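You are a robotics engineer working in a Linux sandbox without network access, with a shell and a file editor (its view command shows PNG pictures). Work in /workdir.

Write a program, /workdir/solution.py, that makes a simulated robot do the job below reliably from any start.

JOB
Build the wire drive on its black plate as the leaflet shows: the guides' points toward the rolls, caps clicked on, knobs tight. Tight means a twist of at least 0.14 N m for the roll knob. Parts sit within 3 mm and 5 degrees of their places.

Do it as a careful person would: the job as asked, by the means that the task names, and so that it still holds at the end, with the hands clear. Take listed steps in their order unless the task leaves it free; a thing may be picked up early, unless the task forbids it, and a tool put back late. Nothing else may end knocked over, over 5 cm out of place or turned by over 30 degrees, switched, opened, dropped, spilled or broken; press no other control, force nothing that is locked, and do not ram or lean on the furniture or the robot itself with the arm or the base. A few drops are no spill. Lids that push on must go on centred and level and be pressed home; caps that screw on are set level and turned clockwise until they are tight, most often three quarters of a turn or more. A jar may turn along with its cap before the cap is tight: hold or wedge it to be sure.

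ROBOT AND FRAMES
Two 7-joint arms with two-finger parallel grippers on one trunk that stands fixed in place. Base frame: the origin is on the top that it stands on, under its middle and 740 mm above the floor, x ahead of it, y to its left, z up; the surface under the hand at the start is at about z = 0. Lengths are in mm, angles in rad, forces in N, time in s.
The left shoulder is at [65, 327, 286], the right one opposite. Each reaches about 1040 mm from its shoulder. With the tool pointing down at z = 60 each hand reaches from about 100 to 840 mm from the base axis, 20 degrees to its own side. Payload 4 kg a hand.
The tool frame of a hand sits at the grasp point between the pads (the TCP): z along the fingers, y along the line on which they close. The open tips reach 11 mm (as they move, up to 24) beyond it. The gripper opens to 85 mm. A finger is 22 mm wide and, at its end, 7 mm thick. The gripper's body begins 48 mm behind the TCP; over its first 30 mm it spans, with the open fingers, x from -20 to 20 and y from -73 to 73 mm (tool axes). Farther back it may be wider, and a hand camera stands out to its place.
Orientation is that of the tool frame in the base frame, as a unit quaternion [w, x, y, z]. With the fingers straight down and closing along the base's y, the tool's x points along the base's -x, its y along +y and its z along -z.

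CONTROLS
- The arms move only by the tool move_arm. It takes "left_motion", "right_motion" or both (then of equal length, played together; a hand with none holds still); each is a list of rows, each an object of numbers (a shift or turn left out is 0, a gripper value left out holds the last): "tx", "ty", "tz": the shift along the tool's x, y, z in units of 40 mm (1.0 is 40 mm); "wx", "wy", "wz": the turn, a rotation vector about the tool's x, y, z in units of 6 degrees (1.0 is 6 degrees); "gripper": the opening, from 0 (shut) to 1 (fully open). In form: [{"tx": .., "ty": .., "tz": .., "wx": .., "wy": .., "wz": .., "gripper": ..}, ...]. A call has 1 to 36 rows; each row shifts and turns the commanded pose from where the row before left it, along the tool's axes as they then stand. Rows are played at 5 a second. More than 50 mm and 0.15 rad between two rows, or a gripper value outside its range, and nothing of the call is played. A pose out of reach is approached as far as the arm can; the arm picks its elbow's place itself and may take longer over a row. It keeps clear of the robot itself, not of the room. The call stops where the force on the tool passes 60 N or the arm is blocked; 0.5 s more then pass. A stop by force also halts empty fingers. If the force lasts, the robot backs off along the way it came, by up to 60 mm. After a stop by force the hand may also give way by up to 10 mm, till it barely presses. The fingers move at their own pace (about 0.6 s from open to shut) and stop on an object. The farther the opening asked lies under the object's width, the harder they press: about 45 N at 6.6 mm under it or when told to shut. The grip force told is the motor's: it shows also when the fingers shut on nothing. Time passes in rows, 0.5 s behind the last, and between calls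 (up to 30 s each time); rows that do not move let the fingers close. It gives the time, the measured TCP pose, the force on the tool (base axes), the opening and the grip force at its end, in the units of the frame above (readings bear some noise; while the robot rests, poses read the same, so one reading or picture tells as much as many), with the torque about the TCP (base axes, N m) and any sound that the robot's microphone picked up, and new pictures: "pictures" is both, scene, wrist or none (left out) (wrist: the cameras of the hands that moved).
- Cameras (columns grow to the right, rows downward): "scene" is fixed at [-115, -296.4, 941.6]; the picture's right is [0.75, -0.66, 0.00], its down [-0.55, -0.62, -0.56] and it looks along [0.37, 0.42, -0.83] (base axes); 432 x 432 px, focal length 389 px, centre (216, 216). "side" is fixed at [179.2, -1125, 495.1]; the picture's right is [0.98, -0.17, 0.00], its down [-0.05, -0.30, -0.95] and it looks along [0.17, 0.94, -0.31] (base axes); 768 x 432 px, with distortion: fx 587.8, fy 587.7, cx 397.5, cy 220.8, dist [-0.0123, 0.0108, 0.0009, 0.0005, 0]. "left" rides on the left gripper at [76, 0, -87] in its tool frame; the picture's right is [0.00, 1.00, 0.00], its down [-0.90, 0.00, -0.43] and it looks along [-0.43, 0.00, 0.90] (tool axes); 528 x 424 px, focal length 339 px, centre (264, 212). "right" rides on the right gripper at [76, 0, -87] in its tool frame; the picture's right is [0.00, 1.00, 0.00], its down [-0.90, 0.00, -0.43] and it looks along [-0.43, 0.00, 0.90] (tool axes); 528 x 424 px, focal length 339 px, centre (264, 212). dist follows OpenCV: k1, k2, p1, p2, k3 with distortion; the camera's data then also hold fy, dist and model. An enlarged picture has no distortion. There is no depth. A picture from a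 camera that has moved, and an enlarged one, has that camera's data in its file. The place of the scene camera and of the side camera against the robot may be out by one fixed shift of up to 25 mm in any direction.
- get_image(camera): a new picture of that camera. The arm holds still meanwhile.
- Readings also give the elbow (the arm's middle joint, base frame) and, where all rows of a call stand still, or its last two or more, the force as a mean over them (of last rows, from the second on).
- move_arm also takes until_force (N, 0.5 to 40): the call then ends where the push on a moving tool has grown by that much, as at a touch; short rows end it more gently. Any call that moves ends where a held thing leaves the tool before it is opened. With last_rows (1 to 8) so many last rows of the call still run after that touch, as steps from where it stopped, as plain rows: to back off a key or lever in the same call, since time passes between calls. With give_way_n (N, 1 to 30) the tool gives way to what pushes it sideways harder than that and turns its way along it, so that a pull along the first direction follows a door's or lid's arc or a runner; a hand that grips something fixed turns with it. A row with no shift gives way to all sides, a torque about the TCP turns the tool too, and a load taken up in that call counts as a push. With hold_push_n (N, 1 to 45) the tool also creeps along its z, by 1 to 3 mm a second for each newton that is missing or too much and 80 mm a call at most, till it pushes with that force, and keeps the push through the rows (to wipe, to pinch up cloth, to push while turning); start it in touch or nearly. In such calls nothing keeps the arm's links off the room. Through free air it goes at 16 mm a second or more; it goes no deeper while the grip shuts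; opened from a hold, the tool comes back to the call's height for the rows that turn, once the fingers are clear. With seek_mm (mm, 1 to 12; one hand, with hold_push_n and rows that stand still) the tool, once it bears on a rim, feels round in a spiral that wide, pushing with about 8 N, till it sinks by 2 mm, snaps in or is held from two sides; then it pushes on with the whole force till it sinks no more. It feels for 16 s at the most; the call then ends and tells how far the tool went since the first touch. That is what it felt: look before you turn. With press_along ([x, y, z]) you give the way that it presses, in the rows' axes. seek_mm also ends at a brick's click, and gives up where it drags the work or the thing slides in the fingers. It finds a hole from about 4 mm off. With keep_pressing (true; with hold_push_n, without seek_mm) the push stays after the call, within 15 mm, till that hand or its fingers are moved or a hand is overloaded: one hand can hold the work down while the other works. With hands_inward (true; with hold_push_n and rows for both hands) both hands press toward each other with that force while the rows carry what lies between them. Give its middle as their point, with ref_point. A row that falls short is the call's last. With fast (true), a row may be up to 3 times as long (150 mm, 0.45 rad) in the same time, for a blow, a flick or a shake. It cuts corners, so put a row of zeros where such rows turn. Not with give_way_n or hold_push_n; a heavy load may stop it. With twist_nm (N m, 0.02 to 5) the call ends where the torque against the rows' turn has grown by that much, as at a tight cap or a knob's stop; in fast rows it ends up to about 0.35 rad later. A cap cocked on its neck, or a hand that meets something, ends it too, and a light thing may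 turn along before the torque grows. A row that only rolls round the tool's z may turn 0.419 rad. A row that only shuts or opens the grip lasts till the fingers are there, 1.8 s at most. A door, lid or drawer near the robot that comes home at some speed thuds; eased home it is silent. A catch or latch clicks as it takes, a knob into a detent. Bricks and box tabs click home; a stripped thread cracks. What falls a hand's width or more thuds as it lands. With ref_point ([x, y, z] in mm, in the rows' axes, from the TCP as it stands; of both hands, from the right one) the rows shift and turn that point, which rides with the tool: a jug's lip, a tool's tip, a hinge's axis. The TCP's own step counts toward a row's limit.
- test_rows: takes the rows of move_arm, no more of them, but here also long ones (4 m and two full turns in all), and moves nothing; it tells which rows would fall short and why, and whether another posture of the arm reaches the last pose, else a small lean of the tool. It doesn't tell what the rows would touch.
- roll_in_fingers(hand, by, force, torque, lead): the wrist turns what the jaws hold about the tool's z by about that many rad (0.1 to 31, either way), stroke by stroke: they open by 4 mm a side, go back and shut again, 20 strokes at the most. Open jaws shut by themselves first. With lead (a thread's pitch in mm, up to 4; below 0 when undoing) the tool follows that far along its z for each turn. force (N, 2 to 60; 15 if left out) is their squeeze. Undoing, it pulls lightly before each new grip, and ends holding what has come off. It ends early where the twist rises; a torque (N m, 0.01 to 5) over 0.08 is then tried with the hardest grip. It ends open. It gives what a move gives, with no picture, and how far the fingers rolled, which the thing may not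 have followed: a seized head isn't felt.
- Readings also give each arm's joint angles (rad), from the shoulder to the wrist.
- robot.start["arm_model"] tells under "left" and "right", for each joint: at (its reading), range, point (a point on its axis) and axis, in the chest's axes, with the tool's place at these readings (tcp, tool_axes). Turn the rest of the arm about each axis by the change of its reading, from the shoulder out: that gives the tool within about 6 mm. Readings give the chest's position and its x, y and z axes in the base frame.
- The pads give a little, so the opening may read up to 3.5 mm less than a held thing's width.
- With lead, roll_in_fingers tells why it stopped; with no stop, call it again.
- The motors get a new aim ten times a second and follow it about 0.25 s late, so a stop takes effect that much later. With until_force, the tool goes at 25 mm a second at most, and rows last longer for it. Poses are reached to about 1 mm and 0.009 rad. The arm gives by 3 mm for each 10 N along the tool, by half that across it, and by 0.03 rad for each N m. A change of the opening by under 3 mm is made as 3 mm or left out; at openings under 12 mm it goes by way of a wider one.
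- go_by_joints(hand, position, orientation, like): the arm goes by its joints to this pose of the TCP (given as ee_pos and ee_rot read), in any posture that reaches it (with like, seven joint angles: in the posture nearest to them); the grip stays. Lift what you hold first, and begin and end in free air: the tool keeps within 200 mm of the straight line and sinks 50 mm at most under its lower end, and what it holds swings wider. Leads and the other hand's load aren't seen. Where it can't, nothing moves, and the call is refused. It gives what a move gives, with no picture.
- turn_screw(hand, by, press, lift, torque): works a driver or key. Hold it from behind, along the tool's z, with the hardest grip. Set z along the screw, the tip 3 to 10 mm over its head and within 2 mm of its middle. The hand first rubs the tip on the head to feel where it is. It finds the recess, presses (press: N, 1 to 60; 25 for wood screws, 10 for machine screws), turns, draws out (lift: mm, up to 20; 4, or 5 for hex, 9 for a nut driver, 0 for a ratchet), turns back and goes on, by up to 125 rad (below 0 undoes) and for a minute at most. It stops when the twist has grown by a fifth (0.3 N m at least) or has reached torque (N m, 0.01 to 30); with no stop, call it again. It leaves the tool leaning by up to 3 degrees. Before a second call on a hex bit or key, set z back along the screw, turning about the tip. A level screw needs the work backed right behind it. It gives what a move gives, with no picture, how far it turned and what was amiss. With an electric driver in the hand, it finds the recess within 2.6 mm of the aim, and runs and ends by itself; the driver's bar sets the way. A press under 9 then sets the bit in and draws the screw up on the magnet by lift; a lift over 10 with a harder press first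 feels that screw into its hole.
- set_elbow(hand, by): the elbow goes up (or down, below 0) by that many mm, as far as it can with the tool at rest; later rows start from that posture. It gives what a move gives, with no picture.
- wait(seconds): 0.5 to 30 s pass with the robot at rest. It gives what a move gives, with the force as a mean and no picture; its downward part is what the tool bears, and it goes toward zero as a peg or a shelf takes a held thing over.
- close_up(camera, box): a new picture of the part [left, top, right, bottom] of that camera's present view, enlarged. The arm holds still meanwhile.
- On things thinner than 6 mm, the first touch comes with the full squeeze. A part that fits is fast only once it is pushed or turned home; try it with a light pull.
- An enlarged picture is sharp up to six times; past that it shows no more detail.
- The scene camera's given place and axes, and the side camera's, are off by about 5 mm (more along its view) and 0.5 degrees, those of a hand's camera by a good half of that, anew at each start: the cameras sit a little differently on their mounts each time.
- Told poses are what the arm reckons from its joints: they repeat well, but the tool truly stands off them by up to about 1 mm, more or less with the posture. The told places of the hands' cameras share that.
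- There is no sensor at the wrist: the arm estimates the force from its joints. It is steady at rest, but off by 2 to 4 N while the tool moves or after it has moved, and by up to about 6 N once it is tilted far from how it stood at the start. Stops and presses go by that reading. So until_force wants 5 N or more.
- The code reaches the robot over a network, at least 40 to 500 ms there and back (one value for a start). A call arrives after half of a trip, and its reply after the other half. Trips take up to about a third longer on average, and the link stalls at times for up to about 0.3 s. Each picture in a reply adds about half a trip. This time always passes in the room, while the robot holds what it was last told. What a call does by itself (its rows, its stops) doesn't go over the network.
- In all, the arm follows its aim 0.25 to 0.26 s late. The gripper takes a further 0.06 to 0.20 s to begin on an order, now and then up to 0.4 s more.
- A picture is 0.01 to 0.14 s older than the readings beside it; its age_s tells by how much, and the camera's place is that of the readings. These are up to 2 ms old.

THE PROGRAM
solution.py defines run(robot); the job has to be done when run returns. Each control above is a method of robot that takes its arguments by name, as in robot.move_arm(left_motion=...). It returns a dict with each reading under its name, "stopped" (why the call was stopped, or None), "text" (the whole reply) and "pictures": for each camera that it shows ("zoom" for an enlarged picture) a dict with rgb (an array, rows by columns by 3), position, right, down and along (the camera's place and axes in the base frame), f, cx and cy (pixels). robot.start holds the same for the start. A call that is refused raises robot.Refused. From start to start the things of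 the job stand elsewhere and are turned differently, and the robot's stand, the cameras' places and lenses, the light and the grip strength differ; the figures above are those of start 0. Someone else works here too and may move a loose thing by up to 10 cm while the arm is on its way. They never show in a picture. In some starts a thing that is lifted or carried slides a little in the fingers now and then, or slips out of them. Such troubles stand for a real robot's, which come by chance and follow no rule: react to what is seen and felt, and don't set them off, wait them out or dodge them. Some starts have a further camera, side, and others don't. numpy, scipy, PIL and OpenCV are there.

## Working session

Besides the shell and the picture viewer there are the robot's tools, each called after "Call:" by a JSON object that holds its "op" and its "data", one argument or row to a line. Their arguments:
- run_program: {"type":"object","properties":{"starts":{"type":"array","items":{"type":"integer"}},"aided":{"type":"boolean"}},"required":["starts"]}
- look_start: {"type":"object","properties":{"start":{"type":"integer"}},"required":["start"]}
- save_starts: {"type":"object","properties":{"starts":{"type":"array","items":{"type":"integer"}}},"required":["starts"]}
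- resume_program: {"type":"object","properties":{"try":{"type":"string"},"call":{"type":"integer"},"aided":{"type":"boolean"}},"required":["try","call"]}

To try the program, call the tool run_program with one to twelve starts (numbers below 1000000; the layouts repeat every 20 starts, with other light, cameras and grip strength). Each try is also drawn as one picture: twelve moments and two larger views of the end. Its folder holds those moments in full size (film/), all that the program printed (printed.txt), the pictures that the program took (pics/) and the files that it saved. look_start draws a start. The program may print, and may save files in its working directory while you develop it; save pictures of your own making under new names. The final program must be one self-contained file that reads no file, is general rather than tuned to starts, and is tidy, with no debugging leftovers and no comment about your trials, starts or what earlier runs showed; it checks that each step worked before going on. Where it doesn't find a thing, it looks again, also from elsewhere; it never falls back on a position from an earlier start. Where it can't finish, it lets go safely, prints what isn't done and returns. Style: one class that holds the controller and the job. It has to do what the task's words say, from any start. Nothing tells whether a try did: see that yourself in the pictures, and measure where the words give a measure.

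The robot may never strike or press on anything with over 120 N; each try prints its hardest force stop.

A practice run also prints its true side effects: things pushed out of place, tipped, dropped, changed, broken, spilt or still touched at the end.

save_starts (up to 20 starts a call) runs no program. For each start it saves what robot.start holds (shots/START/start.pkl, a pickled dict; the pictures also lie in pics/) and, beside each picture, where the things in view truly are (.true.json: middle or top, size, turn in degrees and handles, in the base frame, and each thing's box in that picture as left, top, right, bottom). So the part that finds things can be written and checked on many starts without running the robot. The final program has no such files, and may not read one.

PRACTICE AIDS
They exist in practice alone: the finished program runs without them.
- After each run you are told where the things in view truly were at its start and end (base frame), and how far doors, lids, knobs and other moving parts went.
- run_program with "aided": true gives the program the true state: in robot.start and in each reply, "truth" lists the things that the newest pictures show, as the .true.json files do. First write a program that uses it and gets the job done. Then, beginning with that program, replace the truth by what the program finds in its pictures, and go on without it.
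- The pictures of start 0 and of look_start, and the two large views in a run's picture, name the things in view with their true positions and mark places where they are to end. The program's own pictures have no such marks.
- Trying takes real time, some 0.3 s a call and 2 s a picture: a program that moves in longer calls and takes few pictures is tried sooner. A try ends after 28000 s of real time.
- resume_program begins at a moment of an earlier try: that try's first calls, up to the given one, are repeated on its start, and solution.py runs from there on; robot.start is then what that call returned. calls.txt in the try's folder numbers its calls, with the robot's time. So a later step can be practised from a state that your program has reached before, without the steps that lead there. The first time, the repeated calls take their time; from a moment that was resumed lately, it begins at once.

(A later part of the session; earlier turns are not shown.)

```bash
cd /workdir; sed -n 1,360p src/c_job.py
```

```text
# ------------------------------------------------------------------ the job

class WireDriveBuilder:
    """The robot, what is known of the table, and the steps of the job.

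    A step that fails raises RuntimeError with the reason.
    """

    def __init__(self, robot):
        self.robot = robot
        self.reading = robot.start
        self.plate = self.leaflet = None  # frames (x, y, z, yaw)
        self.loose = []                   # the parts seen on the table
        self.duds = []                    # the spots where a closer look found no part
        self.sought = None                # the kind that has gone astray, and may lie any way up
        self.barred = []                  # (hand, pose) where taking a part or putting it down has failed
        self.built = []                   # the places that are filled
        self.hand = None                  # the hand at work; the other one is parked
        self.hold = None
        self.unsettled = None             # the place on which a part may have been left, not home
        self.sounds = ""                  # what was heard while the latest part went in
        self.mount = {hand: np.zeros(6) for hand in SIDES}
        self.camera = {}                  # each hand camera's axes in the tool's frame
        self.lever = {}                   # and its place from the TCP, in its own axes
        for hand in SIDES:
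            picture, (at, axes) = robot.start["pictures"][hand], self.tool(hand)
            self.camera[hand] = axes.T @ camera_axes(picture)
            self.lever[hand] = (picture["position"] - at) @ camera_axes(picture)

    # ---- readings

    def tool(self, hand=None):
        """The TCP and the tool's axes."""
        at, rotation = (self.reading[f"{hand or self.hand}_ee_{key}"] for key in ("pos", "rot"))
        return np.array(at, float), Rotation.from_quat(np.roll(rotation, -1)).as_matrix()

    def pose(self):
        """The working hand's pose; the last joint tells how its yaw is wound."""
        at, axes = self.tool()
        yaw = heading(axes[:, 1]) - 90
        pose = Pose(at, yaw, heading((turned("z", -yaw) @ -axes[:, 2])[[2, 0]]))
        winding = 180 - np.degrees(self.reading[self.hand + "_joint angles"][6])
        wound = heading(wrist_of(self.hand, pose)) + SIDES[self.hand] * winding
        return pose._replace(yaw=wound + wrapped(yaw - wound))

    def opening(self):
        return self.reading[self.hand + "_width"]

    # ---- room to move

    def fittings(self):
        """What stands on the plate, as upright cylinders (foot, radius, height): parts, bare shafts and sockets."""
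        for place in PLACES:
            foot, body = placed(self.plate, place.foot), KINDS[place.kind].body
            if place in self.built:
                yield from ((foot, *cylinder) for cylinder in body)
            elif place.foot[2] == 0:
                yield foot, body[0][0] + 3 if place.kind in GUIDES else 6, place.entry

    def distances(self, points, skip=None):
        """How far each point is from the nearest thing on the table."""
        things = list(self.fittings())
        for part in self.loose:
            kind = KINDS[part.name]
            bulk = 23 if part.name in GUIDES else 2 * kind.reach if part.rest.tilt else 0
            if part is not skip:
                things += [(part.spot, *cylinder) for cylinder in (*kind.body, (kind.reach, bulk))]
        posts = np.array([*ROBOT_FEET, *((x, y, radius, z + top) for (x, y, z), radius, top in things)])
        aside = [np.hypot(points[:, :1] - posts[:, 0], points[:, 1:2] - posts[:, 1]) - posts[:, 2]]
        above = [points[:, 2:] - posts[:, 3]]
        local = (points - self.plate[:3]) @ turned("z", self.plate[3])
        aside.append((abs(local) - HOUSING[1])[:, :2].max(1, keepdims=True))
        above.append(local[:, 2:] - HOUSING[1][2])
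        radius, level, end = MOTOR
        aside.append(abs(local[:, 1:2]) - end + 60 * (local[:, 1:2] < 0))
        above.append(np.hypot(local[:, :1], np.maximum(local[:, 2:] - level, 0)) - radius)
        half, back, top = LEAFLET
        x, y, z = ((points - self.leaflet[:3]) @ turned("z", self.leaflet[3])).T[..., None]
        aside.append(np.maximum(abs(x) - half, y - 1.45 * back) - 3)
        above.append(np.maximum((z * back - y * top) / np.hypot(back, top), z - top) - 3)
        aside, above = np.hstack(aside), np.hstack(above)
        outside = np.hypot(np.maximum(aside, 0), np.maximum(above, 0))
        return (outside + np.minimum(np.maximum(aside, above), 0)).min(1)

    def room(self, poses, opening, skip=None, laden=False):
        """The least gap that the hand, and if laden its part, leaves at any of these poses."""
        balls = hand_balls(opening)
        if laden:
            reach = KINDS[self.hold.name].reach
            up = tool_axes(0, self.hold.lean)[2]
            rim = cylinder_corners(np.zeros(3), reach - 5, 0)[::2] @ tool_axes(0, self.hold.lean)
            balls = np.vstack([balls, np.c_[self.hold.foot + rim + 5 * up, np.full(len(rim), 5)]])
        centres = np.vstack([pose.at + balls[:, :3] @ tool_axes(pose.yaw, pose.lean).T for pose in poses])
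        behind_leaflet = self.leaflet[0] + 1.6 * LEAFLET[1] - centres[:, 0]
        gaps = np.min([self.distances(centres, skip), centres[:, 2] + 12, behind_leaflet], axis=0)
        return (gaps - np.tile(balls[:, 3], len(poses))).min()

    def slack(self, hand, pose):
        """How easily a hand gets down to this pose; below zero if it can't, or has failed there before."""
        if any(hand == failed and much_the_same(pose, other) for failed, other in self.barred):
            return -1.0
        return min(ease(hand, pose), ease(hand, raised(pose, HOVER)))

    # ---- moving

    def rows(self, path):
        """The rows of move_arm that lead along a path from where the hand is."""
        at, axes = self.tool()
        rows = []
        for pose in path:
            goal = tool_axes(pose.yaw, pose.lean)
            step = np.r_[(pose.at - at) @ axes / 40, Rotation.from_matrix(axes.T @ goal).as_rotvec(degrees=True) / 6]
            rows.append(dict(zip(("tx", "ty", "tz", "wx", "wy", "wz"), step.tolist())))
            at, axes = pose.at, goal
        return rows

    def play(self, rows, **options):
        self.reading = self.robot.move_arm(**{self.hand + "_motion": rows}, **options)
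        self.sounds += self.reading.get("heard") or ""

    def follow(self, path, **options):
        """Plays a path and lets the arm settle; tells whether it got to the end."""
        for first in range(0, len(path), 34):
            self.play(self.rows(path[first:first + 34]) + [{"tz": 0}] * 2, **options)
            if self.reading["stopped"] or "out of reach" in self.reading["text"]:
                break
        return not self.reading["stopped"] and np.linalg.norm(self.tool()[0] - path[-1].at) < 8

    def glide(self, goal, **options):
        return self.follow(in_steps([self.pose(), goal]), **options)

    def creep(self, pose, start, end):
        """Goes in short rows from one height over a pose to another; tells whether nothing was in the way."""
        count = min(int(abs(end - start) / 0.8), 34)
        return self.follow([raised(pose, z) for z in np.linspace(start, end, count + 1)[1:]], until_force=5)

    def set_opening(self, width):
        self.play([{"gripper": float(np.clip(width / 85, 0, 1))}])

    def swing(self, goal):
        """Goes by the joints, high over the table, and arrives with the elbow up."""
        if self.pose().at[2] < HIGH - 20:
            self.glide(lifted(self.hand, self.pose(), HIGH))
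        goal, side = lifted(self.hand, goal, HIGH), SIDES[self.hand]
        azimuth = heading(wrist_of(self.hand, goal))
        like = np.radians([-side * azimuth, 10, 0, 95, 0, 75, 180 - side * (goal.yaw - azimuth)])
        orientation = np.roll(Rotation.from_matrix(tool_axes(goal.yaw, goal.lean)).as_quat(), 1)
        try:
            self.reading = self.robot.go_by_joints(hand=self.hand, position=goal.at.tolist(),
                                                   orientation=orientation.tolist(), like=like.tolist())
        except self.robot.Refused:
            self.follow(route(self.hand, self.pose(), goal, HIGH))

    def way_to(self, goal):
        """The lowest route to the goal that keeps clear of things."""
        start = self.pose()
        room = partial(self.room, opening=self.opening(), laden=self.hold is not None)
        wanted = min(15, room([start]) - 1, room([goal]) - 1)
        routes = [route(self.hand, start, goal, height) for height in (0, 130, 165, 210, 270, HIGH)]
        return max(routes, key=lambda path: min(wanted, room(in_between([start, *path]))))

    def travel(self, goal):
        """Takes the hand through free air to the goal; tells whether it got there."""
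        across = turned("z", heading(wrist_of(self.hand, self.pose())))[:, 1]
        if self.pose().at[2] > HIGH - 20:
            self.swing(goal)
        elif abs(across @ (self.reading[self.hand + "_elbow"] - SHOULDER[self.hand])) > 90:
            self.reading = self.robot.set_elbow(hand=self.hand, by=200)
        if self.follow(self.way_to(goal)):
            return True
        if self.reading["stopped"]:
            return False
        self.swing(goal)
        return self.follow(self.way_to(goal))

    def park(self):
        self.swing(Pose(np.array([250.0, 540.0 * SIDES[self.hand], HIGH]), 180.0 * SIDES[self.hand], 0.0))

    def use(self, hand):
        if hand != self.hand:
            self.park()
            self.hand = hand

    # ---- looking

    def view_of(self, picture):
        """A picture with its camera's corrected place and a mask of the fingers."""
        at, tool = self.tool()
        axes = camera_axes(picture)
        view = SimpleNamespace(rgb=picture["rgb"], origin=at + axes @ self.lever[self.hand], axes=axes,
                               f=picture["f"], centre=np.array([picture["cx"], picture["cy"]], float))
        view = remounted(view, self.mount[self.hand])
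        view.fingers = shadow_of(view, *(solid @ tool.T + at for solid in finger_solids(self.opening() - 1.5)))
        return view

    def look(self):
        """A picture of the hand's camera; what it shows goes into the list of loose parts."""
        view = self.view_of(self.robot.get_image(camera=self.hand)["pictures"][self.hand])
        view.fingers = grown(view.fingers, 2 if self.mount[self.hand].any() else 14)
        if self.hold:
            at, axes = self.tool()
            view.fingers |= shadow_of(view, held_corners(self.hold, 3) @ axes.T + at)
        view.colours = colour_masks(view)
        if self.leaflet is not None:
            self.take_stock(view)
        return view

    def zoom(self, view, point, span):
        """An enlarged picture, about span mm high, round this point of the present view."""
        size = np.array(view.rgb.shape[1::-1], float)
        half = size / np.clip(size[1] / (span * scale_at(view, point)), 1.2, 6) / 2
        middle = np.clip(project(view, point), half, size - half)
        box = np.r_[middle - half, middle + half].tolist()
        return self.view_of(self.robot.close_up(camera=self.hand, box=box)["pictures"]["zoom"])

    def view_pose(self, point, distance, yaw, lean):
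        """The hand's pose that has this point straight ahead of its camera."""
        ahead = self.camera[self.hand] @ (self.lever[self.hand] + [0, 0, distance])
        return Pose(point - tool_axes(yaw, lean) @ ahead, yaw, lean)

    def hidden_in(self, view):
        """Mask of the pixels in which the work, the leaflet or the robot hides the table."""
        half, back, top = LEAFLET
        radius, level, end = MOTOR
        motor = cylinder_corners(np.array([0, level, 0]), radius, end)[:, [0, 2, 1]]
        leaflet = [(x, y, z) for x in (-half, half) for y, z in ((0, 0), (back, top), (1.4 * back, 0))]
        solids = [placed(self.plate, box_corners(*HOUSING) * 1.02), placed(self.plate, motor),
                  placed(self.leaflet, leaflet)]
        for place in self.built:
            kind = KINDS[place.kind]
            solids.append(cylinder_corners(placed(self.plate, place.foot), kind.reach, kind.body[-1][1]))
        for x, y, radius, top in ROBOT_FEET:
            solids.append(cylinder_corners(np.array([x, y, 0]), radius, min(top, view.origin[2] - 40)))
        hidden = view.fingers | grown(shadow_of(view, *solids), 2)
        hidden[[0, -1]] = hidden[:, [0, -1]] = True
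        return hidden

    def take_stock(self, view):
        """Drops from the list the parts that a view shows to be gone, and adds those that it shows."""
        view.hidden = self.hidden_in(view)
        for part in list(self.loose):
            outline = outline_of(view, part.name, part.spot)
            if outline.any() and not view.hidden[outline].any():
                zone = grown(outline, min(part.error * scale_at(view, part.spot), 30))
                if (view.hidden | ~view.colours.table)[zone].sum() < 0.2 * outline.sum():
                    self.forget(part)
        for name, foot, score in loose_parts(view, self.sought):
            misled = score < 0.75 and any(np.linalg.norm(foot - spot) < 25 for spot in self.duds)
            if misled or not (-70 < foot[0] < 760 and abs(foot[1]) < 720):
                continue
            error = 0.012 * np.linalg.norm(foot - view.origin) / score ** 3
            part = next((p for p in self.loose if np.linalg.norm(p.spot - foot) < 28), None)
            if part is None:
                part = new_part(name, foot, error)
                self.loose.append(part)
            elif error < part.error or np.linalg.norm(part.spot - foot) > error + part.error + 4:
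                part.spot, part.error = foot, error
            part.votes[name] += 1 / error
            part.name = part.votes.most_common(1)[0][0]

    def forget(self, part):
        """Drops a part from the list, with whatever else is listed on its spot."""
        self.loose = [other for other in self.loose if np.linalg.norm(other.spot - part.spot) > 20]

    def note(self, part):
        self.forget(part)
        self.loose.append(part)

    def scan(self, x, y, yaw):
        """A picture from high above this spot."""
        self.swing(self.view_pose(np.array([x, y, 0.0]), 460, yaw, 25))
        self.play([{"gripper": 1}] * 2)
        return self.look()

    def survey(self):
        """Finds the plate, the leaflet and the parts, and learns how the cameras sit."""
        for self.hand in SIDES:
            self.glide(raised(self.pose(), 70))
            self.park()
        views = {hand: [] for hand in SIDES}
        for spots in SCANS:
            for hand, side in reversed(SIDES.items()):
                self.use(hand)
                views[hand] += [self.scan(x, side * y, side * yaw) for x, y, yaw in spots]
            self.plate = find_plate(sum(views.values(), []))
            if self.plate is not None:
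                break
        else:
            raise RuntimeError("the plate is nowhere to be seen")
        self.leaflet = find_leaflet(sum(views.values(), []), self.plate)
        for hand in SIDES:
            self.use(hand)
            self.calibrate()
        self.loose = []
        for hand in SIDES:
            for view in views[hand]:
                self.take_stock(remounted(view, self.mount[hand]))

    def circle_plate(self):
        """Pictures of the plate from all sides."""
        views = []
        for yaw in yaws_for(self.hand, self.plate[:3], 90, self.plate[3] + 45)[::SIDES[self.hand]]:
            aside = 40 if len(views) % 2 else -40
            pose = Pose(self.plate[:3] + turned("z", yaw) @ [12, aside, 160], yaw, 0.0)
            if ease(self.hand, pose) > 0 and self.travel(pose):
                self.reading = self.robot.wait(seconds=0.5)
                views.append(self.look())
        if len(views) < 2:
            raise RuntimeError(f"the {self.hand} hand can't get round the plate")
        return views

    def calibrate(self):
        """Sees the plate from all sides, which tells its place apart from the camera's mount."""
        views = self.circle_plate()
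        spread = [10, 10, 0, 5, 0, 0, 3, 3, 3, 0.01, 0.01, 0.01]
        state, share = fit_edges(views, plate_edges, self.plate, spread, (9, 6, 4, 2.5, 1.5, 1), 0.2)
        if share < 0.45:
            raise RuntimeError("the plate doesn't look as it should")
        self.plate, self.mount[self.hand] = state[:4], state[6:]

    # ---- picking up

    def in_sight(self, part, hand, pose):
        """Whether nothing stands between a part and the camera of a hand at this pose."""
        eye = pose.at + tool_axes(pose.yaw, pose.lean) @ self.camera[hand] @ self.lever[hand]
        rim = part.spot + KINDS[part.name].body[0][0] * unit((eye - part.spot) * [1, 1, 0])
        return self.distances(np.linspace(rim, eye, 16)[1:8], part).min() > 0

    def grip_at(self, part, hand, yaw, lean):
        """The grip on a part from this side, or None; where room is short, it opens less and takes it higher up."""
        kind, (tilt, twist), options = KINDS[part.name], attitude(part, yaw), []
        width, heights = kind.width + 2 * (part.name in GUIDES and abs(wrapped(twist, 180)) > 45), kind.tips
        if part.rest.tilt and part.name not in GUIDES:
            radius, top = max(kind.body, key=lambda cylinder: cylinder[0] ** 2 * cylinder[1])
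            width, heights = 2 * radius, [top / 2 - 6] * 2
        for tips, play in zip(heights, (10, 5)):
            pose = grip_pose(on_axis(part, tips + 6) - 6 * UP, width, yaw, lean)
            slack = self.slack(hand, pose)
            if slack < 0:
                break
            room = self.room([raised(pose, z) for z in (0, 15, 35, HOVER)], width + play, part)
            merit = 7 * min(room, 2.5) + min(room, 9) + min(slack, 60) / 15 - 1.2 * (10 - play) - part.error / 10
            merit -= np.linalg.norm(wrist_of(hand, pose)[:2]) / 400 + 8 * (lean != 0) + 3 * (lean < 0) + abs(lean) / 5
            merit -= min(abs(yaw - self.pose().yaw), 60) / 60 if hand == self.hand else 1
            merit -= abs(wrapped(lean - tilt) - np.clip(wrapped(lean - tilt), *STEEPEST))
            merit -= 4 * (part.yaw is None and not self.in_sight(part, hand, raised(pose, HOVER)))
            if room > -2:
                options.append(Grip(merit, part, hand, pose, width, width + play))
            if room > 2.5:
                break
        return best_of(options)

    def grip_on(self, part, hands=SIDES):
        """The best grip on a part, or None; the hand leans only where it has to."""
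        step, first, best = 15, 0, None
        if part.rest.tilt % 180:
            step, first = 180, part.yaw
        elif part.name in GUIDES and part.yaw is not None:
```

```bash
cd /workdir; sed -n 360,710p src/c_job.py
```

```text
        elif part.name in GUIDES and part.yaw is not None:
            step, first = 90, part.yaw
        for lean in LEANS:
            best = best_of([best] + [self.grip_at(part, hand, yaw, lean) for hand in hands
                                     for yaw in yaws_for(hand, part.spot, step, first)])
            if best and best.merit > 19:
                break
        return best

    def inspect(self, part):
        """Measures the part under the hand; tells whether there is one."""
        view = self.look()
        close = self.zoom(view, part.spot + KINDS[part.name].body[-1][1] / 2 * UP, 2 * KINDS[part.name].reach + 22)
        found = identify(close, part.name, part.spot)
        self.forget(part)
        if found is None:
            self.duds.append(part.spot)
            return False
        part.name, pose, part.rest = found
        part.spot, part.yaw = np.r_[pose[:2], part.spot[2]], pose[3]
        part.votes, part.error = Counter({part.name: 10}), 0.5
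        self.note(part)
        return True

    def best_grip(self, name):
        """The best grip on a part of this kind: on the plate, on the table, or one that may have been misnamed."""
        named = [part for part in self.loose if part.name == name]
        alike = [part for part in self.loose if part.yaw is None and KINDS[part.name].colour == KINDS[name].colour]
        in_the_way = [part for part in named if part.spot[2] > PLATE_TOP / 2]
        return next(filter(None, (best_of(map(self.grip_on, parts)) for parts in (in_the_way, named, alike))), None)

    def approach(self, grip):
        """Brings the open hand over the part."""
        self.use(grip.hand)
        if abs(self.opening() - grip.opening) > 3:
            self.set_opening(grip.opening)
        if not self.travel(raised(grip.pose, HOVER)):
            self.barred.append((grip.hand, grip.pose))
            raise RuntimeError(f"the {grip.hand} hand can't get to the {grip.part.name} that way")

    def pick(self, name, plan):
        """Takes a part of this kind after a close look; if that is in vain, the next look is from another side."""
        self.approach(plan)
        part = plan.part
        if not self.inspect(part):
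            self.barred.append((plan.hand, plan.pose))
            raise RuntimeError(f"the {name} isn't where it was seen")
        if part.name != name:
            raise RuntimeError(f"what was taken for a {name} is a {part.name}")
        grip = (not part.rest.tilt and self.grip_on(part, [self.hand])) or self.grip_on(part)
        if grip is None:
            self.barred.append((plan.hand, plan.pose))
            self.note(new_part(name, part.spot, 6.0))
            raise RuntimeError(f"there is no room round the {name}")
        self.grasp(grip)

    def grasp(self, grip):
        """Grips a part that has been measured, and lifts it."""
        part = grip.part
        self.approach(grip)
        self.forget(part)
        if not self.glide(grip.pose, until_force=12):
            self.barred.append((grip.hand, grip.pose))
        else:
            self.set_opening(0)
            if -3.5 < self.opening() - grip.width < 2:
                (at, axes), (tilt, twist) = self.tool(), attitude(part, grip.pose.yaw)
                foot = (on_axis(part, 0) - at) @ axes * [1, 0, 1]
                self.hold = Hold(part.name, foot, wrapped(self.pose().lean - tilt), twist, self.opening())
        if not self.hold:
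            self.set_opening(grip.opening)
        self.glide(raised(grip.pose, HOVER))
        if not self.hold:
            raise RuntimeError(f"the fingers missed the {part.name}")
        self.check_hold()

    def look_round(self):
        """Looks over the table round the hand, from as high as it comes on the spot."""
        at = self.pose().at
        poses = [self.view_pose(at * [1, 1, 0], 340, yaw, 25) for yaw in yaws_for(self.hand, at, 30)]
        poses = [pose for pose in poses if ease(self.hand, pose) > 20 and self.room([pose], self.opening()) > 25]
        if poses and self.travel(min(poses, key=lambda pose: abs(pose.yaw - self.pose().yaw))):
            self.look()

    def search_plate(self, name):
        """Looks on and round the plate for a part that may have fallen there."""
        self.set_opening(85)
        views = self.circle_plate()
        for view in views:
            view.fingers |= shadow_of(view, *(cylinder_corners(*cylinder) for cylinder in self.fittings()))
        spot = find_on_plate(views, name, self.plate)
        if spot is not None:
            self.note(new_part(name, spot, 2.0))

    def search(self, name):
        """Looks over the table again, the second time afresh, until a part of this kind can be gripped."""
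        self.sought = name
        for _ in range(2):
            for spots, hand in itertools.product(SCANS, sorted(SIDES, key=lambda hand: hand != self.hand)):
                for x, y, yaw in spots:
                    self.use(hand)
                    self.scan(x, SIDES[hand] * y, SIDES[hand] * yaw)
                    if grip := self.best_grip(name):
                        return grip
            self.loose, self.duds, self.barred = [], [], []
            self.search_plate(name)
        return self.best_grip(name)

    # ---- carrying

    def check_hold(self):
        """Fails if the opening shows that the part has left the fingers."""
        if abs(self.opening() - self.hold.width) > 4:
            name = self.hold.name
            self.release()
            raise RuntimeError(f"the {name} slipped out of the fingers")

    def carry(self, pose, height):
        """Brings the held part to this height over a pose."""
        arrived = self.travel(raised(pose, height))
        self.check_hold()
        if not arrived:
            self.barred.append((self.hand, pose))
            raise RuntimeError(f"the hand can't get there with the {self.hold.name}")

    def measure_hold(self, view):
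        """Finds where the part sits in the fingers now; tells whether it showed clearly."""
        hold, (at, axes), upright = self.hold, self.tool(), tool_axes(0, 0)
        radius, height = KINDS[hold.name].body[-1]
        middle = hold.foot + 0.6 * height * tool_axes(0, hold.lean)[2]
        span = 2 * radius + 24 + height * abs(np.sin(np.radians(hold.lean)))
        close = reframed(self.zoom(view, at + axes @ middle, span), at, axes @ upright)
        pose, share = measure_held(close, hold.name, np.r_[upright @ hold.foot, hold.twist, 0, -hold.lean])
        if share > 0.5:
            self.hold = hold._replace(foot=upright @ pose[:3], lean=-pose[5], twist=pose[3])
        return share > 0.5

    def release(self):
        self.set_opening(self.hold.width + 8)
        self.hold = None

    def free_spot(self):
        """The nearest pose that stands the held part where an upright hand can take it again."""
        hold, now = self.hold, self.pose()
        spots = np.array([(x, y, 0.0) for x in range(140, 540, 20) for y in range(-480, 500, 20)])
        spots = spots[self.distances(spots + 5 * UP) > KINDS[hold.name].reach + 28]
        spots = spots[self.distances(spots + 100 * UP) > 75]
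        spots = spots[abs(np.linalg.norm((spots - SHOULDER[self.hand])[:, :2], axis=1) - 445) < 155]
        ways = [(spot, yaw) for spot in spots for yaw in yaws_for(self.hand, spot, 30)]
        for spot, yaw in sorted(ways, key=lambda way: np.linalg.norm(way[0] - now.at) + abs(way[1] - now.yaw)):
            pose = landing_pose(hold, spot, yaw)
            if self.slack(self.hand, pose) > 25 and self.room([pose, raised(pose, HOVER)], hold.width + 8) > 8:
                return spot, pose
        raise RuntimeError(f"there is no free spot for the {hold.name}")

    def put_down(self):
        """Stands the held part on the table."""
        spot, pose = self.free_spot()
        self.carry(pose, HOVER)
        self.measure_hold(self.look())
        spot, pose = self.free_spot()
        self.carry(pose, HOVER)
        self.glide(raised(pose, 25))
        self.glide(raised(pose, -14), until_force=6)
        self.loose.append(new_part(self.hold.name, spot, 3 + abs(self.hold.lean - pose.lean) / 4))
        self.release()
        self.glide(raised(pose, HOVER))

    # ---- fitting

    def seats(self, place):
        """The hand's poses that have the held part home in its place, the best one first."""
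        foot, period = placed(self.plate, place.foot), KINDS[place.kind].period
        first = self.plate[3] + (place.facing - self.hold.twist if period else 0)
        options = []
        for yaw in yaws_for(self.hand, foot, period or 15, first):
            pose = carry_pose(self.hold, foot, yaw)
            slack = self.slack(self.hand, pose)
            room = self.room([raised(pose, z) for z in (0, 10, 25)], self.hold.width + 8)
            if slack > 0 and room > 0:
                options.append((min(room, 5) + min(slack, 80) / 20 - abs(yaw - self.pose().yaw) / 150, pose))
        return [pose for _, pose in sorted(options, key=lambda option: -option[0])]

    def locate_plate(self, view):
        """The plate's frame as this very view has it."""
        state, share = fit_edges([view], plate_edges, self.plate, [1, 1, 0, 0.3], (2, 1.2, 0.9), 0.2)
        return state[:4] if share > 0.35 else self.plate

    def line_up(self, place):
        """Brings the held part over its place and looks at both; gives the hand's pose for home."""
        seats = self.seats(place)
        if not seats:
            raise RuntimeError(f"the hand can't reach the place of the {place.name}")
        self.carry(seats[0], 58 - place.foot[2])
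        view = self.look()
        if not self.measure_hold(view) or abs(self.hold.lean) > UPRIGHT:
            raise RuntimeError(f"the {place.kind} sits askew in the fingers")
        plate, yaw = self.locate_plate(view), seats[0].yaw
        if KINDS[place.kind].period:
            yaw += wrapped(plate[3] + place.facing - self.hold.twist - yaw, KINDS[place.kind].period)
        return carry_pose(self.hold, placed(plate, place.foot), yaw)

    def push_home(self, home, place):
        """Lowers the part gently, helps it where it sticks and presses it down; tells whether it went in."""
        entry = place.entry - place.foot[2]
        down = home.at[2] + 4 + (THREAD if place.kind == "knob" else 0)
        for gap in (8, 3):
            self.glide(raised(home, entry + gap))
        self.check_hold()
        self.sounds = ""
        self.creep(home, entry + 3, -1)
        if self.pose().at[2] > down:
            self.play([{"tz": 0}] * 4, hold_push_n=8, seek_mm=2.5)
        if self.pose().at[2] > down:
            self.rock()
        if self.pose().at[2] < down:
            self.play([{"tz": 0}] * 8, hold_push_n={"cap": 18, "knob": 6}.get(place.kind, 12))
        self.check_hold()
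        return self.pose().at[2] < down

    def rock(self):
        """Rocks the part to and fro about its middle under a light push, which frees it where it has wedged."""
        middle = self.hold.foot + KINDS[self.hold.name].body[-1][1] / 2 * tool_axes(0, self.hold.lean)[2]
        rows = [{"wy": 0.2 * way} for way in [1] * 6 + [-1] * 12 + [1] * 6 + [0] * 3]
        self.play(rows, hold_push_n=8, ref_point=middle.tolist())

    def click_on(self):
        """Presses the cap harder if it hasn't clicked yet; tells whether it is fast, by ear or by a light pull."""
        if "snap" not in self.sounds:
            self.play([{"tz": 0}] * 8, hold_push_n=36)
        return "snap" in self.sounds or not self.creep(self.pose(), 0, 6)

    def roll(self, way):
        """Turns the knob one way until that ends by itself; gives the turns made, or 0 if there was no end."""
        turns = 0.0
        for _ in range(6):
            self.reading = self.robot.roll_in_fingers(hand=self.hand, by=25 * way, torque=TIGHT, lead=PITCH * way)
            turns += abs(self.reading.get("fingers rolled", 0)) / (2 * np.pi)
            if self.reading["stopped"]:
                return turns
        return 0.0

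    def screw_down(self):
        """Tells whether the knob came tight at the end of its thread; if not, it is taken off again."""
        if self.roll(1) * PITCH > 0.75 * THREAD:
            return True
        self.roll(-1)
        return False

    def confirm(self, place):
        """Tells whether the part is seen home in its place, from where the hand is or else from another side."""
        foot, (radius, height) = placed(self.plate, place.foot), KINDS[place.kind].body[-1]
        others = [Pose(foot + 100 * UP, self.pose().yaw + turn, 0.0) for turn in (70, -70, 140, -140)]
        for pose in [None] + [pose for pose in others if ease(self.hand, pose) > 0][:2]:
            if pose is None or self.travel(pose):
                close = self.zoom(self.look(), foot + 0.6 * height * UP, 2 * radius + 30)
                seen, share = measure_at_home(close, place.kind, foot, self.plate[3] + place.facing)
                if share > 0.6 and np.linalg.norm(seen[:3] - foot) < 2.5:
                    return True
        return False

    def fit(self, place):
        """Puts the held part into its place."""
        home = self.line_up(place)
        fasten = {"cap": self.click_on, "knob": self.screw_down}.get(place.kind)
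        self.unsettled = place
        went_in = self.push_home(home, place) and (fasten is None or fasten())
        if went_in:
            self.release()
        self.glide(self.pose()._replace(at=home.at + (62 - place.foot[2]) * UP))
        if not went_in:
            self.check_hold()
            raise RuntimeError(f"the {place.kind} doesn't go in")
        if fasten is None and not self.confirm(place):
            raise RuntimeError(f"the {place.kind} doesn't sit as it should")
        self.built.append(place)
        self.unsettled = None

    def clear(self, place):
        """Feels for a part that was left on this place, and puts it back on the table."""
        part = new_part(place.kind, placed(self.plate, place.foot), 3.0, self.plate[3] + place.facing)
        for _ in range(3):
            if grip := self.grip_on(part, [self.hand]):
                with suppress(RuntimeError):
                    self.grasp(grip)
            if self.hold:
                self.put_down()
                return

    def recover(self, name):
        """Clears up after a step that failed: the part goes back on the table, or is looked for."""
        place, self.unsettled, self.sought = self.unsettled, None, name
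        if not self.glide(lifted(self.hand, self.pose(), 165)):
            self.park()
        if self.hold:
            self.put_down()
        else:
            self.look_round()
        if place:
            self.clear(place)
        wanted = sum(other.kind == name and other not in self.built for other in PLACES)
        if sum(part.name == name for part in self.loose) < wanted:
            self.search_plate(name)

    def install(self, place):
        """Fetches and fits one part, starting over where something goes wrong; tells whether it is in."""
        self.sought = None
        for _ in range(14):
            try:
                if not self.hold:
                    grip = self.best_grip(place.kind) or self.search(place.kind)
                    if grip is None:
                        print(f"No {place.kind} is to be seen within reach.")
                        return False
                    self.pick(place.kind, grip)
                if abs(self.hold.lean) > UPRIGHT:
                    self.sought = place.kind
                    self.put_down()
                else:
                    self.fit(place)
                    return True
            except (RuntimeError, self.robot.Refused) as trouble:
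                print(f"Starting over with the {place.name}: {trouble}.")
                with suppress(RuntimeError, self.robot.Refused):
                    self.recover(place.kind)
        return False

    def build(self):
        """Does the whole job, and ends with both hands empty and parked."""
        try:
            self.survey()
            for place in PLACES:
                if not self.install(place):
                    break
        except (RuntimeError, self.robot.Refused) as trouble:
            print(f"Stopped: {trouble}.")
        if self.hold:
            self.glide(raised(self.pose(), -self.pose().at[2]), until_force=6)
            self.release()
        if len(self.built) < len(PLACES):
            print("Not fitted:", ", ".join(place.name for place in PLACES if place not in self.built))
        self.park()


def run(robot):
    WireDriveBuilder(robot).build()
```

```bash
cd /workdir; cat dev/insp.py; cat dev/replay.py; cat dev/show.py; cat dev/story.py; cat dev/build.sh; cat dev/harness.py 2>/dev/null; ls dev; ls runs | tail -30; ls -la data
```

```text
"""Dataset of all close inspections in the logs."""
import sys,glob,re,pickle,cv2,numpy as np
sys.path.insert(0,'/workdir')
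import solution as S
from types import SimpleNamespace
num=lambda s:[float(x) for x in re.findall(r'-?\d+\.?\d*',s)]
def build(pattern):
    out=[]
    for d in sorted(glob.glob('/workdir/runs/'+pattern)):
        try: L=open(d+'/log.txt').read().split('\n'); R=[r for r in pickle.load(open(d+'/rec.pkl','rb')) if not isinstance(r[2],str)]
        except Exception: continue
        st=R[0][2]; b=S.WireDriveBuilder(SimpleNamespace(start=st)); cal=0
        for k,l in enumerate(L):
            w=l.split()
            if len(w)>2 and w[2]=='CALIBRATE':
                j=next(j for j in range(k,len(L)) if L[j].split()[2]=='='); v=num(L[j].split('=')[1])
                b.mount[['left','right'][cal]]=np.r_[v[4:7],np.array(v[7:10])/1000]; cal+=1; plate=np.array(v[:4])
            if len(w)>2 and w[2]=='INSPECT':
                n=int(w[0])
                if n+2>=len(R) or R[n+2][0]!='close_up': continue
                name=l.split('<')[1].split(' [')[0]; spot=num(l.split('<')[1].split(']')[0])[:2]
                j=next((j for j in range(k,len(L)) if L[j].split()[2:3]==['=']),None)
                if j is None: continue
                b.hand=R[n+2][1]['camera']; b.reading=[r for r in R[:n+1] if b.hand+'_ee_pos' in r[2]][-1][2]
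                views=[]
                for pic in (R[n+1][2]['pictures'][b.hand],R[n+2][2]['pictures']['zoom']):
                    v=b.view_of({**pic,'rgb':cv2.imdecode(pic['rgb'],1)}); v.rgb=pic['rgb']; v.fingers=np.packbits(v.fingers); views.append(v)
                after=' '.join(x for x in L[j:j+25] if '!!' in x or '= H(' in x)[:400]
                out.append(dict(run=d.split('/')[-1],n=n,name=name,spot=np.r_[spot,0.0],wide=views[0],close=views[1],said=L[j].split('=',1)[1],held=after.split()[2:3]==['='],plate=plate,z=b.tool()[0][2]))
    return out
def view(v):
    rgb=cv2.imdecode(v.rgb,1); return SimpleNamespace(**{**vars(v),'rgb':rgb,'fingers':np.unpackbits(v.fingers)[:rgb.shape[0]*rgb.shape[1]].reshape(rgb.shape[:2])>0})
if __name__=='__main__':
    D=build('02[0-6]*')+build('03*'); pickle.dump(D,open('/workdir/data/insp.pkl','wb')); print(len(D), sum('guide' in d['name'] for d in D))
"""python -i / exec: replay(run_dir) runs the present source against recorded replies"""
import sys,pickle,json,time,glob,os; sys.path.insert(0,'/workdir/dev')
import cv2, numpy as np
class End(BaseException): pass
class Refused(Exception): pass
def unpack(rep):
    rep=dict(rep); rep['pictures']={k:{**p,'rgb':cv2.imdecode(p['rgb'],1)} for k,p in rep['pictures'].items()}; return rep
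class Fake:
    Refused=Refused
    def __init__(s,rec,upto): s.rec=rec; s.i=0; s.upto=upto; s.start=unpack(rec[0][2])
    def __getattr__(s,name):
        def call(**kw):
            s.i+=1
            if s.i>=len(s.rec) or s.i>s.upto: raise End('end')
            n,k,rep=s.rec[s.i]
            if n!=name or set(k)!=set(kw): raise End(f'diverged at {s.i}: {n} {list(k)} vs {name} {list(kw)}')
            if isinstance(rep,str): raise Refused(rep)
            return unpack(rep)
        return call
def replay(d,upto=1e9,own=True):
    d=d if os.path.isdir(str(d)) else glob.glob(f'/workdir/runs/{int(d):03d}_*')[0]
    src=open(d+'/solution.py').read() if own else ''.join(open('/workdir/'+f).read() for f in('src/a_head.py','src/b_vision.py','src/c_job.py','dev/harness.py'))
    G={'_REPLAY':True,'__name__':'sol'}; exec(compile(src,'sol','exec'),G); G['_pack']=lambda r:None
    try: G['run'](Fake(pickle.load(open(d+'/rec.pkl','rb')),upto))
    except End as e: print('replay:',e)
    return G
def views_of(run,upto=1e9):
    """replays and gives every view that went into take_stock, with the builder's state then"""
    d=run if os.path.isdir(str(run)) else glob.glob(f'/workdir/runs/{int(run):03d}_*')[0]
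    G={'_REPLAY':True,'__name__':'sol'}; exec(compile(open(d+'/solution.py').read(),'sol','exec'),G); G['_pack']=lambda r:None
    out=[]; C=G['WireDriveBuilder']; f=C.take_stock
    def g(self,view):
        f(self,view); out.append(dict(n=G['_ST']['n'],view={k:v for k,v in vars(view).items() if k not in('colours','hidden')},plate=self.plate.copy(),leaflet=self.leaflet.copy(),built=len(self.built),held=self.hold is not None,hand=self.hand,cal=bool(self.mount[self.hand].any())))
    C.take_stock=g
    import io,contextlib
    with contextlib.redirect_stdout(io.StringIO()):
        try: G['run'](Fake(pickle.load(open(d+'/rec.pkl','rb')),upto))
        except End: pass
    return out,G
def fits_of(d,upto=1e9):
    import io,contextlib
    d=d if os.path.isdir(str(d)) else '/workdir/runs/'+d
    with contextlib.redirect_stdout(io.StringIO()): G=replay(d,upto)
    out=[]
    for f in G['_FITS']:
        f=dict(f); f['views']=[{k:v for k,v in vars(x).items() if k not in('colours','hidden')} for x in f['views']]; out.append(f)
    return out
if __name__=='__main__':
    for d in sys.argv[1:]: pickle.dump([f for f in fits_of(d)],open(f'/workdir/data/fits_{d}.pkl','wb'))
"""show.py run n1 n2 ... : montage of the pictures of these calls"""
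import sys,pickle,cv2,numpy as np; sys.path.insert(0,'/workdir/dev')
from mont import montage
R=pickle.load(open(f'/workdir/runs/{sys.argv[1]}/rec.pkl','rb')); R=[r for r in R if not isinstance(r[2],str)]
ims=[cv2.imdecode(p['rgb'],1)[...,::-1].copy() for n in sys.argv[2:] for p in R[int(n)][2]['pictures'].values()]
cv2.imwrite('/workdir/dev/m1.png',montage(ims,min(3,len(ims)),1 if len(ims)<3 else .8))
import sys,glob,re
for d in sorted(glob.glob(f'/workdir/runs/{sys.argv[1]}*')):
    L=open(d+'/log.txt').read().split('\n'); out=[]; on=False; last=''
    for k,l in enumerate(L):
        w=l.split()
        if len(w)<3: continue
        t=' '.join(w[2:])
        if w[2]=='INSTALL':
            if on: print('  ',' | '.join(out))
            out=[w[0]+' '+t[8:]]; on=False
        elif w[2]=='DROPPED': on=True; out.append('drop%.0f'%float(w[-1]))
        elif w[2]=='!!':
            on=True
            if t!=last: out.append(w[0]+':'+t[3:].replace('out of the fingers','').replace('the ','')[-34:])
            last=t; continue
        elif w[2] in('SEARCH','SEARCH_PLATE','PUT_DOWN','CLEAR','ROCK'): out.append(w[2].lower()); on=True
        elif w[2]=='tumbled': out.append('T(%s %.0f e%.0f)'%(t.split('[')[0][8:].strip()[-4:],float(w[-3]),float(w[-1]))); on=True
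        elif w[2]=='=' and t.startswith('= [<') and 'SEARCH_PLATE' in ' '.join(x for x in L[max(0,k-30):k]) and len(t)<50: out.append('onplate')
        if w[2] not in('>','='): last=''
    if on: print('  ',' | '.join(out))
    print(d[-11:],L[-2][:12])
#!/bin/bash
# dev/build.sh [final | extra-file]
cd /workdir
cat src/a_head.py src/b_vision.py src/c_job.py > solution.py
if [ "$1" != final ]; then cat dev/harness.py $1 >> solution.py; fi
python3 -m py_compile solution.py && wc -l solution.py


# ---- DEV HARNESS
import pickle as _pk, time as _tm, traceback as _tb, os as _os
np.set_printoptions(suppress=True, precision=2, linewidth=200)
_LOG = []; _REC = []; _FITS = []; _ST = dict(depth=0, n=0, t=0.0)
def _log(*a): _LOG.append(f"{_ST['n']:4d} {_ST['t']:6.1f} " + '  ' * _ST['depth'] + ' '.join(_fmt(x) for x in a))
def _fmt(x):
    if isinstance(x, Place): return x.name
    if isinstance(x, Pose): return f"P({x.at[0]:.1f},{x.at[1]:.1f},{x.at[2]:.1f},y{x.yaw:.1f},l{x.lean:.1f})"
    if isinstance(x, Grip): return f'G({x.merit:.1f},{_fmt(x.part)},{x.hand},{_fmt(x.pose)},{x.width},{x.opening})'
    if isinstance(x, Hold): return f"H({x.name},{x.foot},l{x.lean:.1f},t{x.twist:.1f},w{x.width})"
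    if isinstance(x, SimpleNamespace): return 'view' if hasattr(x, 'rgb') else f"<{x.name} {x.spot[:2].round(1)}{' T%.0f/%.0f' % x.rest[:2] if x.rest.tilt else ''}>"
    if isinstance(x, (float, np.floating)): return f"{x:.2f}"
    if isinstance(x, (list, tuple)): return '[' + ' '.join(_fmt(y) for y in x[:20]) + ']'
    return str(x)
class _Spy:
    def __init__(s, r): s._r = r; s.start = r.start; s.Refused = r.Refused; _REC.append(('start', {}, _pack(r.start)))
    def __getattr__(s, name):
        def call(**kw):
            try: rep = getattr(s._r, name)(**kw)
            except s.Refused as e:
                _REC.append((name, kw, str(e))); _log('REFUSED', name, e); raise
            _ST['n'] += 1; _ST['t'] = rep.get('t', _ST['t']); _REC.append((name, kw, _pack(rep)))
            h = kw.get('hand') or kw.get('camera') or ('left' if 'left_motion' in kw else 'right')
            if h + '_ee_pos' in rep:
                o = {k: v for k, v in kw.items() if not k.endswith('motion') and k != 'hand'}
                rows = kw.get(h + '_motion', [])
                extra = {k: v for k, v in rep.items() if not k.startswith(('left_', 'right_', 'chest', 'left joints', 'right joints', 'stopped in')) and k not in ('text', 't', 'pictures', 'truth') and v is not None}
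                _log('>', name[:4], h[0], len(rows), '' if name == 'go_by_joints' else o or '', str(rep[h + '_ee_pos']).replace(',', ''), 'F', str(rep[h + '_wrist_force']).replace(',', ''), 'w', str(rep[h + '_width']), 'j', ' '.join(f'{x:.1f}' for x in rep[h + '_joint angles']), {k: (v[:70] if isinstance(v, str) else v) for k, v in extra.items()} or '')
                if name == 'roll_in_fingers' or 'seek_mm' in kw: _log('  TEXT', [l for l in rep['text'].split('\n') if not l.startswith(('left_', 'right_', 'chest', 'left joints', 'right joints'))])
            elif name == 'test_rows': _log('> test', rep['text'][:200])
            else: _log('>', name)
            return rep
        return call
def _pack(rep):
    rep = dict(rep)
    rep['pictures'] = {k: {**p, 'rgb': cv2.imencode('.png', p['rgb'], [cv2.IMWRITE_PNG_COMPRESSION, 1])[1]} for k, p in (rep.get('pictures') or {}).items()}
    return rep
def _wrap(name, after=None):
    f = getattr(WireDriveBuilder, name)
    def g(self, *a, **k):
        _log(name.upper(), *a); _ST['depth'] += 1
        try:
            r = f(self, *a, **k)
            if after: _log('=', after(self, r))
            return r
        except RuntimeError as e:
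            _log('!!', e); raise
        finally: _ST['depth'] -= 1
    setattr(WireDriveBuilder, name, g)
for _n, _a in dict(survey=lambda s, r: [s.plate, s.leaflet, s.loose], calibrate=lambda s, r: [s.plate, s.mount[s.hand][:3], s.mount[s.hand][3:] * 1000],
                   pick=lambda s, r: s.hold, inspect=lambda s, r: [r, s.loose[-1]], rock=None, clear=None, click_on=lambda s, r: [r, s.sounds], roll=lambda s, r: r, search=lambda s, r: s.loose, travel=None, look_round=None,
                   measure_hold=lambda s, r: s.hold, locate_plate=lambda s, r: r - s.plate, fit=None, push_home=lambda s, r: r, line_up=lambda s, r: r, screw_down=None, put_down=None,
                   install=None, recover=None, confirm=lambda s, r: r, search_plate=lambda s, r: [p for p in s.loose if p.spot[2] > 9], grasp=lambda s, r: s.hold).items():
    if hasattr(WireDriveBuilder, _n): _wrap(_n, _a)
_fit_edges = fit_edges
def fit_edges(views, model, guess, spread, reaches, blur):
    state, share = _fit_edges(views, model, guess, spread, reaches, blur)
    name = model.args[0] if hasattr(model, 'args') else 'plate'
    _log('fit_edges', name, state[:6], 'd', state[:len(guess)][:6] - np.array(guess)[:6], 'share', share)
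    _FITS.append(dict(n=_ST['n'], name=name, views=views, state=state, share=share, guess=guess, spread=spread))
    return state, share
_mt = measure_tumbled
def measure_tumbled(view, name, spot):
    n = len(_LOG), len(_FITS); r = _mt(view, name, spot); del _LOG[n[0]:], _FITS[n[1]:]
    _log('tumbled', name, r[0], 'tilt', r[1].tilt, 'evidence', r[2]); return r
def run(robot):
    t0 = _tm.process_time()
    try:
        b = WireDriveBuilder(_Spy(robot)); globals()['_B'] = b
        exec(globals().get('_MAIN', 'b.build()'))
    except Exception:
        _LOG.append(_tb.format_exc()); print(_tb.format_exc()[-600:])
    if not globals().get('_REPLAY'):
        open('log.txt', 'w').write('\n'.join(_LOG) + '\n'); _pk.dump(_REC, open('rec.pkl', 'wb'))
    print('calls', _ST['n'], 't', _ST['t'], 'cpu', round(_tm.process_time() - t0), 'troubles', [l.split('!!')[1] for l in _LOG if '!!' in l][:0])
base.py
build.sh
cover.py
det.py
dl.py
drops.py
fitplate0.py
fitplate0b.py
fitplate1.py
geo.py
harness.py
insp.py
m1.png
m2.png
mont.py
overlay.py
p0.npz
p1.npz
p1_0.npz
p1_1.npz
p1_2.npz
p1_3.npz
pushes.py
replay.py
show.py
show2.py
slips.py
src_before_018
src_before_020
src_before_025
src_before_028
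story.py
t1.py
t2.py
t3.py
vis.py
x_drop.py
x_paths.py
x_recover.py
x_topple.py
x_tumble.py
030_start10
030_start11
030_start12
030_start13
030_start14
030_start9
031_start10
031_start11
031_start12
031_start13
031_start14
031_start9
032_start0
032_start10
032_start2
032_start4
032_start6
032_start8
033_start84
033_start85
033_start86
033_start87
033_start88
033_start89
033_start90
033_start91
033_start92
033_start93
033_start94
033_start95
total 4522840
drwxr-xr-x  2 agent agent      4096 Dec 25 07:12 .
drwxr-xr-x 10 agent agent      4096 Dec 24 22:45 ..
-rw-r--r--  1 agent agent 217779034 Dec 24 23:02 confirms.pkl
-rw-r--r--  1 agent agent  47499383 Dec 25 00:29 f29.pkl
-rw-r--r--  1 agent agent  56228661 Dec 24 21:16 fits_012.pkl
-rw-r--r--  1 agent agent  70805835 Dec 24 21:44 fits_013_start1.pkl
-rw-r--r--  1 agent agent  68115510 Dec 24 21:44 fits_013_start2.pkl
-rw-r--r--  1 agent agent  68115512 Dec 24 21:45 fits_013_start3.pkl
-rw-r--r--  1 agent agent  48398181 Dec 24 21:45 fits_013_start4.pkl
-rw-r--r--  1 agent agent  69908932 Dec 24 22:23 fits_015_start10.pkl
-rw-r--r--  1 agent agent  72600012 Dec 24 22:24 fits_015_start11.pkl
-rw-r--r--  1 agent agent  69909311 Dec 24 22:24 fits_015_start12.pkl
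-rw-r--r--  1 agent agent  69908037 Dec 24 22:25 fits_015_start13.pkl
-rw-r--r--  1 agent agent  75288443 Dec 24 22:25 fits_015_start14.pkl
-rw-r--r--  1 agent agent  34059675 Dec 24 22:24 fits_015_start15.pkl
-rw-r--r--  1 agent agent  69908173 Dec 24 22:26 fits_015_start16.pkl
-rw-r--r--  1 agent agent  74391779 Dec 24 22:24 fits_015_start5.pkl
-rw-r--r--  1 agent agent  34956194 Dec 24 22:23 fits_015_start6.pkl
-rw-r--r--  1 agent agent  71703113 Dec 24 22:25 fits_015_start7.pkl
-rw-r--r--  1 agent agent  70806216 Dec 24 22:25 fits_015_start8.pkl
-rw-r--r--  1 agent agent  34954174 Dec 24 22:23 fits_015_start9.pkl
-rw-r--r--  1 agent agent  68113995 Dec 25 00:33 fits_018_start17.pkl
-rw-r--r--  1 agent agent  77077173 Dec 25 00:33 fits_018_start18.pkl
-rw-r--r--  1 agent agent  23302213 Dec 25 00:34 fits_018_start20.pkl
-rw-r--r--  1 agent agent  65424812 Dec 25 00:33 fits_018_start21.pkl
-rw-r--r--  1 agent agent  63632149 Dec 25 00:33 fits_018_start22.pkl
-rw-r--r--  1 agent agent  67217856 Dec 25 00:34 fits_018_start23.pkl
-rw-r--r--  1 agent agent  64529052 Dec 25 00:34 fits_018_start24.pkl
-rw-r--r--  1 agent agent  67217853 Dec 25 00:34 fits_018_start26.pkl
-rw-r--r--  1 agent agent  47499382 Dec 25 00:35 fits_018_start29.pkl
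-rw-r--r--  1 agent agent  70802798 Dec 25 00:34 fits_018_start34.pkl
-rw-r--r--  1 agent agent  73491472 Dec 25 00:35 fits_018_start35.pkl
-rw-r--r--  1 agent agent  65424816 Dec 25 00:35 fits_018_start39.pkl
-rw-r--r--  1 agent agent  61839107 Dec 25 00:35 fits_019_start20.pkl
-rw-r--r--  1 agent agent  55564652 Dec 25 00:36 fits_019_start29.pkl
-rw-r--r--  1 agent agent  67217475 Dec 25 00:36 fits_019_start38.pkl
-rw-r--r--  1 agent agent  65424811 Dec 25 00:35 fits_019_start45.pkl
-rw-r--r--  1 agent agent  69010897 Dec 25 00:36 fits_019_start47.pkl
-rw-r--r--  1 agent agent  63632152 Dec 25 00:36 fits_019_start48.pkl
-rw-r--r--  1 agent agent  65424810 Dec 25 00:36 fits_019_start49.pkl
-rw-r--r--  1 agent agent  65424811 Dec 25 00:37 fits_019_start50.pkl
-rw-r--r--  1 agent agent  67217717 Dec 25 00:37 fits_019_start51.pkl
-rw-r--r--  1 agent agent  64528291 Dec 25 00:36 fits_019_start52.pkl
-rw-r--r--  1 agent agent  64527912 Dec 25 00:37 fits_019_start53.pkl
-rw-r--r--  1 agent agent  66320573 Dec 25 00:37 fits_019_start56.pkl
-rw-r--r--  1 agent agent 760003174 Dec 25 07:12 insp.pkl
-rw-r--r--  1 agent agent   5376830 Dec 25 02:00 retakes.pkl
-rw-r--r--  1 agent agent  49278242 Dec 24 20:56 views_011.pkl
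-rw-r--r--  1 agent agent  64509643 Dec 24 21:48 views_013_4.pkl
-rw-r--r--  1 agent agent  61821749 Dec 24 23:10 views_015_10.pkl
-rw-r--r--  1 agent agent  72573315 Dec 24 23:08 views_015_11.pkl
-rw-r--r--  1 agent agent  63613677 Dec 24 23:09 views_015_12.pkl
-rw-r--r--  1 agent agent  60925786 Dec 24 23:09 views_015_13.pkl
-rw-r--r--  1 agent agent  82428923 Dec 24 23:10 views_015_14.pkl
-rw-r--r--  1 agent agent  35838797 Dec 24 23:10 views_015_15.pkl
-rw-r--r--  1 agent agent  61821750 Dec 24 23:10 views_015_16.pkl
-rw-r--r--  1 agent agent  66301570 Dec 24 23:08 views_015_5.pkl
-rw-r--r--  1 agent agent  35838797 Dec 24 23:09 views_015_6.pkl
-rw-r--r--  1 agent agent  63613677 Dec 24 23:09 views_015_7.pkl
-rw-r--r--  1 agent agent  66301570 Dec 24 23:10 views_015_8.pkl
-rw-r--r--  1 agent agent  34942834 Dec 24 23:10 views_015_9.pkl
-rw-r--r--  1 agent agent  43006501 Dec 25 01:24 views_020_0.pkl
-rw-r--r--  1 agent agent  45694390 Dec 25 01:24 views_020_1.pkl
-rw-r--r--  1 agent agent  57341914 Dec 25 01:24 views_020_2.pkl
-rw-r--r--  1 agent agent  44798427 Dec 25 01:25 views_020_3.pkl
```

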